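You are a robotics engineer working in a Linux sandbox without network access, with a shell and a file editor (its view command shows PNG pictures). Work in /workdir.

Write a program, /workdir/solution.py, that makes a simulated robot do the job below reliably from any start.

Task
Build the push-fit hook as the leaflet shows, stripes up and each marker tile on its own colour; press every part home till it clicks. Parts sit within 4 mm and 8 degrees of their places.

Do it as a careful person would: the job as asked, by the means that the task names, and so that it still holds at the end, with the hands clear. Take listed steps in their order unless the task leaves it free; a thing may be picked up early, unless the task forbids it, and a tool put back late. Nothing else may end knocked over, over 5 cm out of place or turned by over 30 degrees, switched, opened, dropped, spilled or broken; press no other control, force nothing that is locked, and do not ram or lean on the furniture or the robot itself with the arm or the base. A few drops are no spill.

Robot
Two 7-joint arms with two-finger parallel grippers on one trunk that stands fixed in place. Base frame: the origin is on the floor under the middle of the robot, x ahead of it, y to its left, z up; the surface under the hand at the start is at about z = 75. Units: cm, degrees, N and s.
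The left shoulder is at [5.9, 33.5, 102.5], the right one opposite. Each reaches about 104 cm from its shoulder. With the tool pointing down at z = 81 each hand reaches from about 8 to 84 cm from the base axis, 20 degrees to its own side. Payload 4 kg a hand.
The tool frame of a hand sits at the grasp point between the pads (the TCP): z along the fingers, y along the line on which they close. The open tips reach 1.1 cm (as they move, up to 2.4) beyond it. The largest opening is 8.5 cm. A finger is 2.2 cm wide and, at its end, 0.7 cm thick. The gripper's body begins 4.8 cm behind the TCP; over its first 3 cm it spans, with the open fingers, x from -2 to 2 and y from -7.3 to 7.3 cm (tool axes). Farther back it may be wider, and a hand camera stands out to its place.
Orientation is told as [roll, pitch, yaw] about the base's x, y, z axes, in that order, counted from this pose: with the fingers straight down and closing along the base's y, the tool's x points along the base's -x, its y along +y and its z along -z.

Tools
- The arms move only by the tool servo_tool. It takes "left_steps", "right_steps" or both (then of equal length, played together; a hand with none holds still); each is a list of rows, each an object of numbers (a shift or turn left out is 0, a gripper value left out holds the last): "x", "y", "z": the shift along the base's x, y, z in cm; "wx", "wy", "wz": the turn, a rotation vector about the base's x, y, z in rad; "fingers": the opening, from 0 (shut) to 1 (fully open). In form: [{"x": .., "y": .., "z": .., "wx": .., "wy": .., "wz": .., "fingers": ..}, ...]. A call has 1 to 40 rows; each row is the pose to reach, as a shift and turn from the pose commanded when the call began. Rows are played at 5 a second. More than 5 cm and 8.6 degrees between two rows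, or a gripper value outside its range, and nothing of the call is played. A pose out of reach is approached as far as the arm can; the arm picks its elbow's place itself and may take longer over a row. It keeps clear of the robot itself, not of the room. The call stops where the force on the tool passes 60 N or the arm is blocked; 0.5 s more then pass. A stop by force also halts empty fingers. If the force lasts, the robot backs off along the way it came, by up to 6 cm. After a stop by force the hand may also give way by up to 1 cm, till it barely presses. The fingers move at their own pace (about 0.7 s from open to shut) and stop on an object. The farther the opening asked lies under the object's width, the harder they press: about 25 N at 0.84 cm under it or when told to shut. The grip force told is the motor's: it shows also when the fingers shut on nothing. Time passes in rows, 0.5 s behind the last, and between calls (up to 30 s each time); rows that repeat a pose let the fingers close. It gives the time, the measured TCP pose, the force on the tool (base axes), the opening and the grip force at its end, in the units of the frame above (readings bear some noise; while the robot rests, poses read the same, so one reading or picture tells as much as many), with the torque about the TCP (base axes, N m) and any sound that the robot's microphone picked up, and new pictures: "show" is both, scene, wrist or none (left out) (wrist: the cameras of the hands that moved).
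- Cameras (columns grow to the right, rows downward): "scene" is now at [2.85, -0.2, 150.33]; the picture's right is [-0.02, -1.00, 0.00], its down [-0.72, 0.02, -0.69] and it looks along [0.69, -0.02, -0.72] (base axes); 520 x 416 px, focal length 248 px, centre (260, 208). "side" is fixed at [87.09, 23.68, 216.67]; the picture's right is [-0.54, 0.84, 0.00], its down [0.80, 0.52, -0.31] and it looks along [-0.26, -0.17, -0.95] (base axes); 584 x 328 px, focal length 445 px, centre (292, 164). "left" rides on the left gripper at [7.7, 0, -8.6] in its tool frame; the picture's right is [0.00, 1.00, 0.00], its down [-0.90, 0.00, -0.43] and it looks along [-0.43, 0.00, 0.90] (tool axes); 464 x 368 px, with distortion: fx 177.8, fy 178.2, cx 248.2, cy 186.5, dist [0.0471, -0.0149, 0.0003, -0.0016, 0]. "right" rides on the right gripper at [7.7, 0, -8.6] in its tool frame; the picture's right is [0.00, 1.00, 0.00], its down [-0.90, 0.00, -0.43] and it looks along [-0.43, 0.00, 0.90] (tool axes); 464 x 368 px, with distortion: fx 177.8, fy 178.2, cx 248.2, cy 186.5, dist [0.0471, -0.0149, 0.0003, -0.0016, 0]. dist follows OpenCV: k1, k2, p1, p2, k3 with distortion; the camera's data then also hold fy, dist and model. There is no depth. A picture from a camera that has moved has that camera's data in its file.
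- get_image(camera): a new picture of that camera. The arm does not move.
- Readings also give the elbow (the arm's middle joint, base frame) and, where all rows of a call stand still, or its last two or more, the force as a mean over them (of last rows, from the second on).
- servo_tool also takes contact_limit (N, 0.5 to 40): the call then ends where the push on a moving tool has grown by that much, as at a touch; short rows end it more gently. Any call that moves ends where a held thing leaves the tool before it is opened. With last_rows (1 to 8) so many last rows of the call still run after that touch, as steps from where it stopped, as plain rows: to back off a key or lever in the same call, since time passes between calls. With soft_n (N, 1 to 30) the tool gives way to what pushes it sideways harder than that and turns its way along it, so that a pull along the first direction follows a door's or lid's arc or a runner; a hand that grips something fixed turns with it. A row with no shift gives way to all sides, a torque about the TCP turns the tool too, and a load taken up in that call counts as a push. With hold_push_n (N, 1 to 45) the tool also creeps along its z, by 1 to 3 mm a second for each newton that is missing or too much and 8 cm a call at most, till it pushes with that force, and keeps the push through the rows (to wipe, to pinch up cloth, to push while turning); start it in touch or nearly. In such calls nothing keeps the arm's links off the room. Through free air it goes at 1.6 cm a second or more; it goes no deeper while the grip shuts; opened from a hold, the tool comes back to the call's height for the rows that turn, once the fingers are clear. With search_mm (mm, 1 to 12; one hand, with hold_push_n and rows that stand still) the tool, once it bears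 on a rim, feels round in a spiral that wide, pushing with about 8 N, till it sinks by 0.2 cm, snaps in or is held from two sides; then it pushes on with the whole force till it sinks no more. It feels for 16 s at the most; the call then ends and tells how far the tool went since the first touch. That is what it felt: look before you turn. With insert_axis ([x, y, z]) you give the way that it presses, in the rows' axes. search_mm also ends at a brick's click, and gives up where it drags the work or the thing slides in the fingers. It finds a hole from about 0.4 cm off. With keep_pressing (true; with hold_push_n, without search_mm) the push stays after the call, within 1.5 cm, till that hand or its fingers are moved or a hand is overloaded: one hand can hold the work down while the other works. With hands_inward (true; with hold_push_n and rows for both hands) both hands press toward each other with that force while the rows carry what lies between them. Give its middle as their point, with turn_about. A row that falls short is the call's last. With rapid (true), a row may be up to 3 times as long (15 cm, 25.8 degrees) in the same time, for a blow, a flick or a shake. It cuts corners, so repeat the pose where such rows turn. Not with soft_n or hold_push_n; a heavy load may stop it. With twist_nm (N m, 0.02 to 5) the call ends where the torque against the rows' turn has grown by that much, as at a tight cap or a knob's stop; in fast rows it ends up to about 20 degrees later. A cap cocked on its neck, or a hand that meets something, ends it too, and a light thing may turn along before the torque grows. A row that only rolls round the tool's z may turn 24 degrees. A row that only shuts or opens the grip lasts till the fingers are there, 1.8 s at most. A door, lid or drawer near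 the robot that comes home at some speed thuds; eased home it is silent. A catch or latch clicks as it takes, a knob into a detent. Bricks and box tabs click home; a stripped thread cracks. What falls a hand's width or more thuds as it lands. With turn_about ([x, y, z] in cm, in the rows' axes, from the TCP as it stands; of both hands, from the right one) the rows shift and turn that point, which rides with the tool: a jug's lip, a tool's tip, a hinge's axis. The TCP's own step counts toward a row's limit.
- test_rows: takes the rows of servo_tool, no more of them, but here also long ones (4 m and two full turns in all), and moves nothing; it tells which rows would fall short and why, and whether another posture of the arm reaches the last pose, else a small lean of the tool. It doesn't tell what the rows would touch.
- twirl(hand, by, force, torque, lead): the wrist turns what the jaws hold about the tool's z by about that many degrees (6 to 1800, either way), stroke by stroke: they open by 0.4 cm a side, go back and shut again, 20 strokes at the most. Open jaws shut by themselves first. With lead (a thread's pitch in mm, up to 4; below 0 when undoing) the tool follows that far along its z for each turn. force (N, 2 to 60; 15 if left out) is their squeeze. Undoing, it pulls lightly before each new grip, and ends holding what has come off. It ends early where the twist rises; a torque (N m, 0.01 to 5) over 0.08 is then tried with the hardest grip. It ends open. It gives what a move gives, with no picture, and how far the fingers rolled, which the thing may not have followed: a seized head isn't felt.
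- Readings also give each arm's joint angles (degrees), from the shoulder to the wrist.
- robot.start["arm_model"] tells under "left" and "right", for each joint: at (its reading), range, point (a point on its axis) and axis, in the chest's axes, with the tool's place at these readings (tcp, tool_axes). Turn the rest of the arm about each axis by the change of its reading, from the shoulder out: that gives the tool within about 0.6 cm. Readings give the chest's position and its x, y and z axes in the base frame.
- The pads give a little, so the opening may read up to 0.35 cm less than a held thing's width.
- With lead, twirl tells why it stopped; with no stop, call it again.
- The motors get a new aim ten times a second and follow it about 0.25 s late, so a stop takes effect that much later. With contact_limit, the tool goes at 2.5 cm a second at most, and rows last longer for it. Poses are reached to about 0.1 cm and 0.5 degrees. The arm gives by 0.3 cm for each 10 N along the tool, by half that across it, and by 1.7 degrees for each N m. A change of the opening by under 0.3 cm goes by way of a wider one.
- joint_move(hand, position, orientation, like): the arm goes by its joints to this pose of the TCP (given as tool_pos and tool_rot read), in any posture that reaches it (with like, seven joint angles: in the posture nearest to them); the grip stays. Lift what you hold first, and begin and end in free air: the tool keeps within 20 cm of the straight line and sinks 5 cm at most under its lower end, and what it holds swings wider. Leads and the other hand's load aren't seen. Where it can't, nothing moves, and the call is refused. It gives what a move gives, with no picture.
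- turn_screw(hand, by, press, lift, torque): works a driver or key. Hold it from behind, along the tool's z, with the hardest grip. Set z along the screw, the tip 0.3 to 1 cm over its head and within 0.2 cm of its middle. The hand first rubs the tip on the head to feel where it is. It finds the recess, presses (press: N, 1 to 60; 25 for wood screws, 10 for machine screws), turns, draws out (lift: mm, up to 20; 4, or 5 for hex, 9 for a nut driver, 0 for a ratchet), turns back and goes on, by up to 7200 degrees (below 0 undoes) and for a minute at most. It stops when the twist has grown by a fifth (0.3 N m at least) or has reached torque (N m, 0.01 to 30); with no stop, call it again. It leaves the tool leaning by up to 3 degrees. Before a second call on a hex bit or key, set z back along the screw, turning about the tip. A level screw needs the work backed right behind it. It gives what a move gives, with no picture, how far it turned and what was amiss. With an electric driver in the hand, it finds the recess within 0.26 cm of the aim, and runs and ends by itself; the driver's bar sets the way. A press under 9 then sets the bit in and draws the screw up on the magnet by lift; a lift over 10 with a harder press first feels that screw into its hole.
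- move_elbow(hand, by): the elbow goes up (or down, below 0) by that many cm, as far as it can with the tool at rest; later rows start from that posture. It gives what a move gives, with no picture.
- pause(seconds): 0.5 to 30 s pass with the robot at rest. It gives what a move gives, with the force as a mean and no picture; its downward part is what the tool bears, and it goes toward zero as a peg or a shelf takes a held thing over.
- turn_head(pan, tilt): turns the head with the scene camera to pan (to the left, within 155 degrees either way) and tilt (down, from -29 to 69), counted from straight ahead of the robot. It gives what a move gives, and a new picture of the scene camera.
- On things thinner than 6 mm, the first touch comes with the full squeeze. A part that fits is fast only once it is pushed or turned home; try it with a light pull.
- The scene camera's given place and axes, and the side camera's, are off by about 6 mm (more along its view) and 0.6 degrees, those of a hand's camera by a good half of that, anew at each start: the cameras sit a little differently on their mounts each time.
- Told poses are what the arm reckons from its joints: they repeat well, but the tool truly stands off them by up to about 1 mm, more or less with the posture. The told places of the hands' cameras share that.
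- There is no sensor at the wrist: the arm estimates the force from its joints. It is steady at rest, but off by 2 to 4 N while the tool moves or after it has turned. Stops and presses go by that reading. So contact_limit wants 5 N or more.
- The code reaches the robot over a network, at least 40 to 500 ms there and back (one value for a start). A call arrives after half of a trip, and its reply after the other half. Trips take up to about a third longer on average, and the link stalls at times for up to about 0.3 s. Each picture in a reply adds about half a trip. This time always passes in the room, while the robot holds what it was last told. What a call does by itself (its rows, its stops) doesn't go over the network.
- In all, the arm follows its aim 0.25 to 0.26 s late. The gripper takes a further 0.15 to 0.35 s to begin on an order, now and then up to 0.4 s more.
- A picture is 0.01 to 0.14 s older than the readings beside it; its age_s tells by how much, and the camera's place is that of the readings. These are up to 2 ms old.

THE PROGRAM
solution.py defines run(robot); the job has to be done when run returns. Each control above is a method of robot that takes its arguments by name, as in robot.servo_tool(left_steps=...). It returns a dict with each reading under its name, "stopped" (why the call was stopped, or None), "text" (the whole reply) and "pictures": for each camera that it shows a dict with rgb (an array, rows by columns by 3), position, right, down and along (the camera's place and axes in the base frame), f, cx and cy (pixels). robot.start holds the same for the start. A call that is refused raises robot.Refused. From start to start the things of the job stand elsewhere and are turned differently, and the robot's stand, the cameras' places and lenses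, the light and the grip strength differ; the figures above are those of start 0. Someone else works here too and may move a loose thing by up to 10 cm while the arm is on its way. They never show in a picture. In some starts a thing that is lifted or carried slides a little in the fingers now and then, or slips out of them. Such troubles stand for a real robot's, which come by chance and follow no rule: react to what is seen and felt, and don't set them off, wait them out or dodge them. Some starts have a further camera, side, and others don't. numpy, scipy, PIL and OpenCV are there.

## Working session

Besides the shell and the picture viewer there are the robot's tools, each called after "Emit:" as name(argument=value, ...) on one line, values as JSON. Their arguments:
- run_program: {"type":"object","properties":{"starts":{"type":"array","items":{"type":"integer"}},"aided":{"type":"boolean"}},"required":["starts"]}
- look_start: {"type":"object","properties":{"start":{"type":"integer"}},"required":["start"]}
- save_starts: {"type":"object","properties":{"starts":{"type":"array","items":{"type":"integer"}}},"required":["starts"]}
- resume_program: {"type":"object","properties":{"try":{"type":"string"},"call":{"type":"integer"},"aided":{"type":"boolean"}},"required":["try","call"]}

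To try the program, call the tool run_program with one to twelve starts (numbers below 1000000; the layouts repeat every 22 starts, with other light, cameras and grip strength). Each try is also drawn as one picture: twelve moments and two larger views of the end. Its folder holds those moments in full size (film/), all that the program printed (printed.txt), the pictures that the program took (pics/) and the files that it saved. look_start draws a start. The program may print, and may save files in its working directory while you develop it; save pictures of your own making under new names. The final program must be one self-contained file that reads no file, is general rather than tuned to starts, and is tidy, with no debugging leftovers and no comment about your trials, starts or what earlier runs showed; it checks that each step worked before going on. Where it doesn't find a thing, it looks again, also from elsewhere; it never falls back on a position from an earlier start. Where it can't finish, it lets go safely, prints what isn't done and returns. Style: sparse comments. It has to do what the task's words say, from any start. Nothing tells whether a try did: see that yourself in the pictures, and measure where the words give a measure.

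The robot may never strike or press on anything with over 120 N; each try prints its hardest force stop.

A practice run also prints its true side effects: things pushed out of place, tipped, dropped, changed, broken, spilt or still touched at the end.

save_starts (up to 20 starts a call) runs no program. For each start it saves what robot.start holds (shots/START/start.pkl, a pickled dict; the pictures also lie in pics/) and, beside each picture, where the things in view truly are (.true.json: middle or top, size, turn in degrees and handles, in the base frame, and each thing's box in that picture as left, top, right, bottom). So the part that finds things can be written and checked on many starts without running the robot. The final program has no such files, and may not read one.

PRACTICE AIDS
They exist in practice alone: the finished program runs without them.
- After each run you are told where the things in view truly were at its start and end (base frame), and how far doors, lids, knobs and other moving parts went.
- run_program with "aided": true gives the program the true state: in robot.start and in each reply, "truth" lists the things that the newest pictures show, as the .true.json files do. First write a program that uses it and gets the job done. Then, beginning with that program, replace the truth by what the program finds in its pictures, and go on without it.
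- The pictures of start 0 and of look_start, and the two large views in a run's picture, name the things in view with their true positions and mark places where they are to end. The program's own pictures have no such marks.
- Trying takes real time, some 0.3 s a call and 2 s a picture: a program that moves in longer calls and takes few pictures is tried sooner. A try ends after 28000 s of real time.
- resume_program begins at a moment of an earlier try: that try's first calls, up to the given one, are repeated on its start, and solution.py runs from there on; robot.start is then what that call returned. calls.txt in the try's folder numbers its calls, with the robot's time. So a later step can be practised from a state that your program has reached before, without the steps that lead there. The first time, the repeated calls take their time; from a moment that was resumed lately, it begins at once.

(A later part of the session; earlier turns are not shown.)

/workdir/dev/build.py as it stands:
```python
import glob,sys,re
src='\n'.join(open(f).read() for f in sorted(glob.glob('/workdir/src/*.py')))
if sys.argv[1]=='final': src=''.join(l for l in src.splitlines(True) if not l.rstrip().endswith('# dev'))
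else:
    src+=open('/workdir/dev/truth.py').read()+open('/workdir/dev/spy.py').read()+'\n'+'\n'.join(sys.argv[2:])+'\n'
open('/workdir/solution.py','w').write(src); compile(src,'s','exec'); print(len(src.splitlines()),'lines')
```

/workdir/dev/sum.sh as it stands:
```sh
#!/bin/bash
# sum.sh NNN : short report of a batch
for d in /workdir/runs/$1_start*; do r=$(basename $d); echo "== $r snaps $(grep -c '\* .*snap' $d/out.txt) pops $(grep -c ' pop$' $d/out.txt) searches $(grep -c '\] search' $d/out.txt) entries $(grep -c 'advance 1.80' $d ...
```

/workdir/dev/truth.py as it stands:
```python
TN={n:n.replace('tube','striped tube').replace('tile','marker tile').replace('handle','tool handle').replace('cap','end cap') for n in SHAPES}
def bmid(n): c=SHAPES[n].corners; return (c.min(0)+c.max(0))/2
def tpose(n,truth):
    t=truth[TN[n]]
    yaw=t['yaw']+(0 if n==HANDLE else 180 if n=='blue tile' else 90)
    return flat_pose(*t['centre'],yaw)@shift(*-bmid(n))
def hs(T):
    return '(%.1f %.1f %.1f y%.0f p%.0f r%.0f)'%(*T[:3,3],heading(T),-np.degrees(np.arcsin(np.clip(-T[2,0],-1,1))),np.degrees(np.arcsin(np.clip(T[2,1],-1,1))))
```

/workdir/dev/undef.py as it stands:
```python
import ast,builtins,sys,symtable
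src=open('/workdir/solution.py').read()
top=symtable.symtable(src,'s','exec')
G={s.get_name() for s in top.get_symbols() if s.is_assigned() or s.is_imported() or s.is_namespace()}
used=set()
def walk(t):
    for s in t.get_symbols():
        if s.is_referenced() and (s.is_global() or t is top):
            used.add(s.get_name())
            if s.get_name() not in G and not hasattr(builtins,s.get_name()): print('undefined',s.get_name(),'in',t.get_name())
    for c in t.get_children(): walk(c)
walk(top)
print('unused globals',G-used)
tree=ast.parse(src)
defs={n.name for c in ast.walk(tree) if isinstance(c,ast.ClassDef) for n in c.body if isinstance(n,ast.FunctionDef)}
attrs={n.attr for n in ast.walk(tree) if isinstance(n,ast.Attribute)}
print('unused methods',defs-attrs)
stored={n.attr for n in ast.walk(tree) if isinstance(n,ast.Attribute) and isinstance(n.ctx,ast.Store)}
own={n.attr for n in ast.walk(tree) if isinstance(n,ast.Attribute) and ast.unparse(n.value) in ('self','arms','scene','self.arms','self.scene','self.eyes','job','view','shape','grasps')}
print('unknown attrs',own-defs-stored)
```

```bash
cd /workdir && ls runs | tail -30 && OMP_NUM_THREADS=1 dev/sum.sh 021 | head -150
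```

```text
015_start40
015_start41
015_start42
016_start100
016_start101
016_start102
016_start103
016_start104
016_start105
016_start106
016_start107
016_start108
016_start109
017_start101
017_start106
018_start106
019_start101
020_start101
021_start110
021_start111
021_start112
021_start113
021_start114
021_start115
021_start116
021_start117
021_start118
021_start119
021_start120
021_start121
== 021_start110 snaps 13 pops 0 searches 0 entries 10 carries 17
[87 198s] SETBACK orange tube the orange tube is not where it was
== 021_start111 snaps 13 pops 0 searches 0 entries 10 carries 14
== 021_start112 snaps 13 pops 0 searches 0 entries 10 carries 17
[232 548s] SETBACK teal tube the teal tube is not where it was
== 021_start113 snaps 13 pops 0 searches 0 entries 10 carries 18
[85 153s] SETBACK orange tube the left fingers are 0.0 cm apart instead of 2.8
[136 234s] SETBACK orange tube the orange tube is not where it was
== 021_start114 snaps 13 pops 0 searches 0 entries 10 carries 20
== 021_start115 snaps 13 pops 0 searches 0 entries 10 carries 15
== 021_start116 snaps 13 pops 0 searches 0 entries 10 carries 18
[74 144s] SETBACK orange tube the handle is not where it was
== 021_start117 snaps 13 pops 0 searches 0 entries 10 carries 18
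[102 183s] SETBACK orange tube the handle is not where it was
== 021_start118 snaps 13 pops 0 searches 0 entries 10 carries 16
[263 534s] SETBACK blue tee the blue tee is not where it was
== 021_start119 snaps 13 pops 0 searches 0 entries 10 carries 16
[282 568s] SETBACK black elbow the black elbow is not where it was
== 021_start120 snaps 13 pops 0 searches 0 entries 10 carries 16
[89 192s] SETBACK orange tube the orange tube is not where it was
== 021_start121 snaps 13 pops 0 searches 1 entries 10 carries 17
[501 974s]   * servo_tool stopped in row 5 (right hand): it sank and bears again, or is held from two sides; the commanded pose is now the measured one snap
[501 974s] search ['heard: snap', 'stopped in row 5 (right hand): it sank and bears again, or is held from two sides; the commanded pose is now the measured one']
```

```bash
cd /workdir && python dev/build.py final && python dev/undef.py; wc -l solution.py; cp solution.py dev/final_022.py; grep -n -i -E "truth|open\(|pickle|# dev|start[ _]?[0-9]|trial|debug" solution.py; sed -n 1,420p solution.py
```

```text
1889 lines
unused globals {'run'}
unused methods {'__init__'}
unknown attrs set()
1889 solution.py
985:    def open(self, hand, width):
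1747:            arms.open(hand, arms.width(hand) + 2 * PLAY)
1876:        arms.open(hand, 5.0)
"""Builds the push-fit hook flat on the table: one hand holds the work, the other slides each part home."""
import contextlib
import copy
import itertools

import cv2
import numpy as np
from scipy import ndimage
from scipy.spatial import cKDTree
from scipy.spatial.transform import Rotation

TABLE = 75.0
HANDS = ("left", "right")
SIDE = {"left": 1, "right": -1}
OTHER = {"left": "right", "right": "left"}
X, Y, Z = np.eye(3)


class Setback(Exception):
    """A step did not work out."""


# ---------------------------------------------------------------- poses (4 x 4, cm and degrees)

def shift(x=0.0, y=0.0, z=0.0):
    T = np.eye(4)
    T[:3, 3] = x, y, z
    return T


def spin(rotvec):
    T = np.eye(4)
    T[:3, :3] = cv2.Rodrigues(np.array(rotvec, float))[0]
    return T


def turn(axis, degrees):
    return spin(axis * np.radians(degrees))


def inv(T):
    return np.linalg.inv(T)


def apply(T, points):
    return points @ T[:3, :3].T + T[:3, 3]


def unit(v):
    return v / np.maximum(np.linalg.norm(v, axis=-1, keepdims=True), 1e-9)


def wrap(degrees):
    return (degrees + 180) % 360 - 180


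def heading(T):
    return np.degrees(np.arctan2(-T[0, 1], T[1, 1]))


def rotvec_between(A, B):
    return Rotation.from_matrix(B[:3, :3] @ A[:3, :3].T).as_rotvec()


def apart(A, B):
    return np.linalg.norm(A[:3, 3] - B[:3, 3]), np.degrees(np.linalg.norm(rotvec_between(A, B)))


def flat_pose(x, y, z, yaw):
    return shift(x, y, z) @ turn(Z, yaw)


TOOL_DOWN = turn(Y, 180)


def hand_pose(position, yaw=0.0, pitch=0.0):
    return flat_pose(*position, yaw) @ turn(Y, pitch) @ TOOL_DOWN


def at_height(T, z):
    return shift(z=z - T[2, 3]) @ T


def tilt_of(T):
    return np.degrees(np.arccos(np.clip(T[2, 2], -1, 1)))


def blend(A, B, share):
    T = spin(share * rotvec_between(A, B)) @ A
    T[:3, 3] = A[:3, 3] + share * (B[:3, 3] - A[:3, 3])
    return T


# ---------------------------------------------------------------- the kit and the leaflet's hook

HALF = 1.4
PLUG = 2.0
PEG = 1.2
MARKER_CELL = 0.275
TRAY_FLOOR = 0.4
HUES = {"red": (-3, 13), "orange": (23, 10), "yellow": (47, 11), "green": (138, 24),
        "teal": (184, 15), "blue": (221, 16), "purple": (262, 20)}
COLOURS = list(HUES) + ["white", "grey", "black", "slate", "print", "any"]


class Shape:
    """A rigid body as convex solids, coloured surface samples, edge samples and places to pinch it."""

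    def __init__(self, colour, middle=(0, 0, 0), attitudes=(np.eye(4),)):
        self.colour, self.middle = colour, np.array(middle, float)
        self.attitudes = list(attitudes)  # the ways in which it can lie, the upright one first
        self.marker = None
        self.solids = []
        self.pinches = []               # frame with y along the closing line, width, cost
        self.skin = np.zeros((0, 8))    # point, normal, area, colour
        self.edges = np.zeros((0, 14))  # point, tangent, two face normals, bevel, weight as a crease

    def add_edge(self, a, b, n1, n2, bevel=0.0, crease=1.0):
        n = int(np.ceil(np.linalg.norm(b - a) / 0.3))
        points = a + np.outer((np.arange(n) + 1) / (n + 1), b - a)
        rest = np.tile(np.r_[unit(b - a), n1, n2, bevel, crease], (n, 1))
        self.edges = np.vstack([self.edges, np.c_[points, rest]])

    def add_face(self, corner, u, v, normal, colour, pitch, planes):
        nu, nv = (int(np.ceil(np.linalg.norm(w) / pitch)) for w in (u, v))
        i, j = np.mgrid[:nu, :nv].reshape(2, -1) + 0.5
        points = corner + np.outer(i / nu, u) + np.outer(j / nv, v)
        points = points[outside(planes, points) < 1e-6]
        rest = np.r_[normal, np.linalg.norm(np.cross(u, v)) / (nu * nv), COLOURS.index(colour)]
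        self.skin = np.vstack([self.skin, np.c_[points, np.tile(rest, (len(points), 1))]])

    def prism(self, outline, z0, z1, colour, bevel=0.04, pitch=0.2):
        foot = np.c_[outline, np.full(len(outline), z0)]
        sides = np.roll(foot, -1, 0) - foot
        normals, up = unit(np.cross(sides, Z)), Z * (z1 - z0)
        planes = np.vstack([np.c_[normals, -(normals * foot).sum(1)], [0, 0, 1, -z1], [0, 0, -1, z0]])
        self.solids.append((planes, np.vstack([foot, foot + up])))
        for i, (a, side, n) in enumerate(zip(foot, sides, normals)):
            self.add_face(a, side, up, n, colour, pitch, planes)
            self.add_edge(a, a + side, n, -Z, bevel, 0.4)
            self.add_edge(a + up, a + up + side, n, Z, bevel, 0.4)
            self.add_edge(a, a + up, n, normals[i - 1], bevel, 0.3 * (len(foot) == 4))
        size = np.ptp(foot, axis=0)
        self.add_face(foot.min(0), X * size, Y * size, -Z, colour, pitch, planes)
        self.add_face(foot.min(0) + up, X * size, Y * size, Z, colour, pitch, planes)
        return self

    def decal(self, outline, T, colour):
        """Paints a convex outline, given in the xy plane of T, on the surface."""
        corners, normal = apply(T, np.c_[outline, np.zeros(len(outline))]), T[:3, 2]
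        inside = (abs((self.skin[:, :3] - corners[0]) @ normal) < 0.1) & (self.skin[:, 3:6] @ normal > 0.9)
        for a, b in zip(corners, np.roll(corners, -1, 0)):
            inside &= (self.skin[:, :3] - a) @ np.cross(normal, b - a) > 0
            self.add_edge(a, b, normal, normal, 0.0, 0.4 if colour == "any" else 1.0)
        self.skin[inside, 7] = COLOURS.index(colour)
        return self

    def attach(self, other, T):
        def moved(rows, vectors):
            turned = [rows[:, 3 * k:3 * k + 3] @ T[:3, :3].T for k in range(1, vectors + 1)]
            return np.hstack([apply(T, rows[:, :3]), *turned, rows[:, 3 * vectors + 3:]])
        self.solids += other.solids_at(T)
        self.pinches += [(T @ frame, width, cost) for frame, width, cost in other.pinches]
        self.skin = np.vstack([self.skin, moved(other.skin, 1)])
        self.edges = np.vstack([self.edges, moved(other.edges, 3)])

    def solids_at(self, T):
        back = inv(T)
        return [(planes @ back, apply(T, corners)) for planes, corners in self.solids]

    @property
    def corners(self):
        return np.vstack([corners for _, corners in self.solids])

    @property
    def size(self):
        return np.ptp(self.corners, axis=0).max()

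    @property
    def balance_point(self):
        return np.average(self.skin[:, :3], axis=0, weights=self.skin[:, 6])

    @property
    def points(self):
        return np.vstack([self.corners, self.edges[::2, :3], self.skin[::17, :3]])


def outside(planes, points):
    """How far the points lie outside a convex solid; negative within it."""
    return (points @ planes[:, :3].T + planes[:, 3]).max(-1)


def block(T, low, high):
    planes = np.r_[np.c_[np.eye(3), -np.array(high)], np.c_[-np.eye(3), low]]
    return planes @ inv(T), apply(T, np.array(list(itertools.product(*zip(low, high))), float))


def rectangle(x0, x1, y0=-HALF, y1=HALF):
    return np.array([[x0, y0], [x1, y0], [x1, y1], [x0, y1]], float)


def square(half):
    return rectangle(-half, half, -half, half)


def circle(x, radius, n=16):
    a = np.arange(n) * 2 * np.pi / n
    return np.c_[x + radius * np.cos(a), radius * np.sin(a)]


ON_END = turn(Y, -90)
BAR_ATTITUDES = [turn(X, angle) for angle in (0, 90, -90, 180)] + [ON_END]


def pinches_along(x0, x1):
    stations = np.linspace(x0, x1, 1 + round(x0 - x1))
    return [(shift(x) @ turn(X, roll), 2 * HALF, 0.0) for x in stations for roll in (0, 90)]


# A bar's frame lies on its axis at the root of the plug, x along the plug and z up.
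def bar(length, colour, paint=None, bevel=0.04):
    shape = Shape(colour, ((PLUG - length) / 2, 0, 0), BAR_ATTITUDES)
    shape.pinches = pinches_along(-1.5, 1.5 - length) if length >= 3 else pinches_along(-1.35, -1.35)
    if length + PLUG < 7:
        shape.pinches.append((flat_pose((PLUG - length) / 2, 0.35, 0, 90), length + PLUG, 4.0))
    shape.prism(rectangle(-length, 0), -HALF, HALF, paint or colour, bevel)
    shape.prism(rectangle(0, PLUG - 0.03, -1.06, 1.06), -1.06, 1.06, "grey", 0.15)
    return shape.decal(circle(1.0, 0.28, 8), shift(z=1.1), "any")


def with_socket(shape, seat):
    return shape.decal(square(1.14), seat @ turn(Y, -90), "any")


def with_boss(shape, x):
    shape.attitudes += [turn(Y, angle) @ turn(X, 180) for angle in (-30, 30)] + [turn(X, 210)]
    shape.prism(circle(x, 0.91), HALF, 2 * HALF, shape.colour)
    return shape.decal(circle(x, 0.47, 12), shift(z=2 * HALF), "any")


# Each of these gives a shape and the seat of the next part in the chain.
def tube(length, colour):
    shape = bar(length, colour, "white").decal(rectangle(0.2 - length, -0.2, -0.5, 0.5), shift(z=HALF + 0.02), colour)
    return with_socket(shape, shift(-length)), shift(-length)


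def tee(colour):
    return with_socket(with_boss(bar(4.6, colour), -1.2), shift(-4.6)), shift(-4.6)


def elbow(colour, boss):
    shape = bar(4.4, colour).prism(rectangle(-4.4, -1.6, HALF, 3.6), -HALF, HALF, colour)
    seam = (abs(shape.edges[:, 1] - HALF) < 0.01) & (shape.edges[:, 0] < -1.59)
    shape.edges, shape.middle[1] = shape.edges[~seam], 1.1
    shape.pinches = [(shift(-0.2), 2 * HALF, 0.3), (shift(-3.4, 1.1), 5.0, 0.3),
                     (flat_pose(-3.0, 2.8, 0, 90), 2 * HALF, 0.3), (shift(-1.3) @ turn(X, 90), 2 * HALF, 0.0),
                     (shift(-0.5) @ turn(X, 90), 2 * HALF, 0.3), (shift(-3.0, 2.5) @ turn(X, 90), 2 * HALF, 0.3)]
    seat = flat_pose(-3.0, 3.6, 0, -90)
    return with_socket(with_boss(shape, -3.0) if boss else shape, seat), seat


def handle():
    shape = Shape("black", (-5, 0, 0), BAR_ATTITUDES)
    shape.pinches = pinches_along(-1.5, -8.5)
    shape.prism(rectangle(-7.8, 0), -HALF, HALF, "black").prism(rectangle(-10, -7.8), -HALF, HALF, "white")
    for x in np.linspace(-2.9, -7.1, 5):
        shape.decal(rectangle(x - 0.2, x + 0.2, -1.1, 1.1), shift(z=HALF + 0.02), "grey")
    return with_socket(with_socket(shape, turn(Z, 180)), shift(-10)), shift(-10)


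# A tile's frame lies in the middle of its plate, with the peg along -z.
def tile(colour, marker):
    shape = Shape(colour, (0, 0, -0.6), [turn(X, angle) for angle in (0, 24, 48, 90, 180)])
    shape.marker = np.array([int(bit) for bit in marker.replace(" ", "")])
    shape.pinches = [(flat_pose(0, 0, z, yaw), 2 * HALF, cost)
                     for yaw in (0, 90) for z, cost in ((0, 0.0), (-0.8, 2.0))]
    shape.prism(square(HALF), -0.6, 0.6, colour, 0.08).prism(circle(0, 0.4, 12), -0.6 - PEG, -0.6, "grey")
    return shape.decal(square(1.07), shift(z=0.61), "any").decal(square(3 * MARKER_CELL), shift(z=0.61), "print")


HANDLE, TIP, CAP = "handle", "orange tip", "grey cap"
CHAIN = {HANDLE: handle(), "orange tube": tube(9.5, "orange"), "red tee": tee("red"),
         "purple tube": tube(7.5, "purple"), "green elbow": elbow("green", True), "teal tube": tube(5.5, "teal"),
         "blue tee": tee("blue"), "black elbow": elbow("black", False), "yellow tube": tube(4.0, "yellow"),
         TIP: (bar(3.0, "orange", bevel=0.4), shift())}
# Each tile's host, its boss there, and its marker as the leaflet shows it from above.
TILES = {"blue tile": ("blue tee", -1.2, "0011 0100 1110 0111"),
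         "green tile": ("green elbow", -3.0, "0010 0101 1011 1011"),
         "red tile": ("red tee", -1.2, "0011 1100 0100 1111")}


def lay_out_kit():
    """Each part's shape, place in the handle's frame and host, in the leaflet's order."""
    shapes, places, hosts, seat = {}, {}, dict(zip(list(CHAIN)[1:], CHAIN)), shift()
    for name, (shape, onward) in CHAIN.items():
        shapes[name], places[name], seat = shape, seat, seat @ onward
    shapes[CAP], places[CAP], hosts[CAP] = bar(1.8, "grey", bevel=0.4), turn(Z, 180), HANDLE
    for name, (host, x, marker) in TILES.items():
        shapes[name], hosts[name] = tile(shapes[host].colour, marker), host
        places[name] = shift(*apply(places[host], np.array([x, 0, 2 * HALF + 0.6])))
    return shapes, places, hosts


def assembly(names):
    """The shape of joined parts, in the frame of the first."""
    whole, back = copy.deepcopy(SHAPES[names[0]]), inv(PLACES[names[0]])
    joints = np.array([(back @ T)[:3, 3] for T in PLACES.values()])
    for name in names[1:]:
        whole.attach(SHAPES[name], back @ PLACES[name])
    if len(names) > 1:
        whole.attitudes = [np.eye(4)]
        # A pad that overlaps a joint can prise it open.
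        whole.pinches = [(frame, width, cost) for frame, width, cost in whole.pinches
                         if abs(frame[2, 1]) < 0.5 and np.linalg.norm(joints - frame[:3, 3], axis=1).min() > 1.45]
    return whole


SHAPES, PLACES, HOSTS = lay_out_kit()
TRAY = Shape("slate").prism(rectangle(-12, 12, -10.5, 10.5), 0, 1.3, "slate", 0.1, 1.0)
TRAY_RIM = np.vstack([TRAY.edges[TRAY.edges[:, 2] > 1.2][::2, :3] * scale for scale in (1, [0.96, 0.955, 1])])
TRAY_RINGS = np.vstack([np.c_[circle(-9.2, 0.9, 8) + [0, y], np.full(8, 1.8)] for y in (-6, 0, 6)])


# ---------------------------------------------------------------- pictures and pose fitting

LENS = np.array([7.7, 0.0, -8.6])


def finger_reach(width):
    return 2.43 - 5.7 * (1 - np.sqrt(1 - ((width / 2 - 0.55) / 5.7) ** 2))


def hand_solids(T, width, play=0.0):
    """Fingers (with room to open by the play), linkages, palm, body, side box, camera and wrist of a hand."""
    inner, w, tip = width / 2, width / 2 + play, finger_reach(width)
    solids = []
    for S in (T, T @ turn(Z, 180)):
        link = S @ shift(0, 1.27, -8.3) @ turn(X, -np.degrees(np.arcsin((w - 0.55) / 5.7)) - 12)
        solids += [block(S, (-1.1, inner, tip - 1.0), (1.1, w + 0.8, tip)),
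                   block(S, (-1.1, inner, tip - 3.9), (1.1, w + 1.35, tip - 1.0)),
                   block(link, (-1.95, -0.7, 0), (1.95, 0.7, 6.3)),
                   block(S, (-1.4, inner + 0.6, tip - 6.5), (1.4, w + 2.9, tip - 3.9)),
                   block(S, (-1.4, 3.0, -9.3), (1.4, 6.2 + w / 4, tip - 6.5))]
    return solids + [block(T, (-3.0, -3.8, -9.6), (3.0, 3.8, -6.6)),
                     block(T, (-3.8, -3.8, -20.0), (3.8, 3.8, -9.6)),
                     block(T, (-5.6, -2.2, -12.0), (-3.0, 2.2, -7.8)),
                     block(T @ shift(*LENS) @ turn(Y, -25.5), (-4.5, -1.6, -2.6), (1.4, 1.6, -0.2)),
                     block(T, (3.5, -4.6, -17.0), (8.3, 4.6, -13.5))]


def ramp(x, zero, one):
    return np.clip((x - zero) / (one - zero), 0, 1)


def sample(image, uv, border=cv2.BORDER_REPLICATE):
    maps = uv.astype(np.float32).reshape(-1, uv.shape[-2], 2)
    if not maps.size:
        return np.zeros(uv.shape[:-1] + image.shape[2:], np.float32)
    return cv2.remap(image, maps, None, cv2.INTER_LINEAR, borderMode=border).reshape(uv.shape[:-1] + image.shape[2:])


class View:
    """A hand camera's picture. The mount correction is shared by all pictures of that camera."""

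    def __init__(self, picture, mount, hands):
        self.told = shift(*picture["position"])
        self.told[:3, :3] = np.c_[picture["right"], picture["down"], picture["along"]]
        self.mount, self.hands = mount, hands
        self.focal = np.array([picture["f"], picture.get("fy", picture["f"])])
        self.centre = np.array([picture["cx"], picture["cy"]])
        self.dist = np.array(picture.get("dist", np.zeros(5)), float)
        rgb = cv2.GaussianBlur(np.asarray(picture["rgb"], np.float32), (0, 0), 0.6)
        self.size = np.array(rgb.shape[1::-1])
        self.rgb = rgb / self.table_colour(rgb)
        self.likeness_cache = None

    @staticmethod
    def table_colour(rgb):
        pixels = rgb[:rgb.shape[0] * 2 // 3:3, ::3].reshape(-1, 3)
        level = pixels.min(1)
        return np.median(pixels[level > 0.8 * np.percentile(level, 93)], axis=0) + 1e-3

    @property
    def pose(self):
        return self.told @ self.mount

    @property
    def likeness(self):
        """For each of COLOURS, how much each pixel looks like it, from 0 to 1."""
        if self.likeness_cache is None:
            hue, saturation, value = cv2.split(cv2.cvtColor(self.rgb, cv2.COLOR_RGB2HSV))
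            smooth = cv2.GaussianBlur(self.rgb, (0, 0), 1.0)
            bluish = (smooth[..., 2] - smooth[..., 0]) / (smooth[..., 2] + 0.03)
            chroma = saturation * value
            vivid = ramp(saturation, 0.1, 0.2) * ramp(chroma, 0.05, 0.11)
            vivid *= ramp(chroma / (cv2.dilate(chroma, np.ones((5, 5))) + 1e-3), 0.25, 0.5)
            maps = {name: vivid * ramp(abs(wrap(hue - middle)), 1.4 * width, 0.8 * width)
                    for name, (middle, width) in HUES.items()}
            maps["blue"] *= np.maximum(ramp(saturation, 0.3, 0.42), ramp(chroma, 0.17, 0.22))
            plain = ramp(chroma, 0.3, 0.18)
            neutral = ramp(bluish * np.minimum(value / 0.3, 1), 0.19, 0.15)
            maps["white"] = plain * ramp(value, 0.35, 0.55) * ramp(bluish, 0.14, 0.08)
            grey = plain * neutral * ramp(value, 0.15, 0.35) * ramp(value, 1.0, 0.85) * ramp(bluish, 0.03, 0.08)
            black = ramp(chroma, 0.13, 0.08) * neutral * ramp(value, 0.52, 0.36)
            maps["grey"], maps["black"] = np.maximum(grey, 0.7 * black), np.maximum(black, 0.6 * grey)
            maps["slate"] = plain * ramp(value, 0.15, 0.25) * ramp(bluish, 0.14, 0.18)
            maps["print"] = plain
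            maps["any"] = np.full_like(value, 0.5)
            self.likeness_cache = np.stack([maps[name] for name in COLOURS]).astype(np.float32)
        return self.likeness_cache

    def project(self, points):
        """Pixel positions; points behind the camera or far outside the picture go off it."""
        local = apply(inv(self.pose), points)
        depth = np.maximum(local[..., 2], 1e-3)
        x, y = np.clip(local[..., 0] / depth, -1.6, 1.6), np.clip(local[..., 1] / depth, -1.3, 1.3)
        k1, k2, p1, p2, k3 = self.dist
        r2 = x * x + y * y
        radial = 1 + r2 * (k1 + r2 * (k2 + r2 * k3))
        bent = np.stack([x * radial + 2 * p1 * x * y + p2 * (r2 + 2 * x * x),
```

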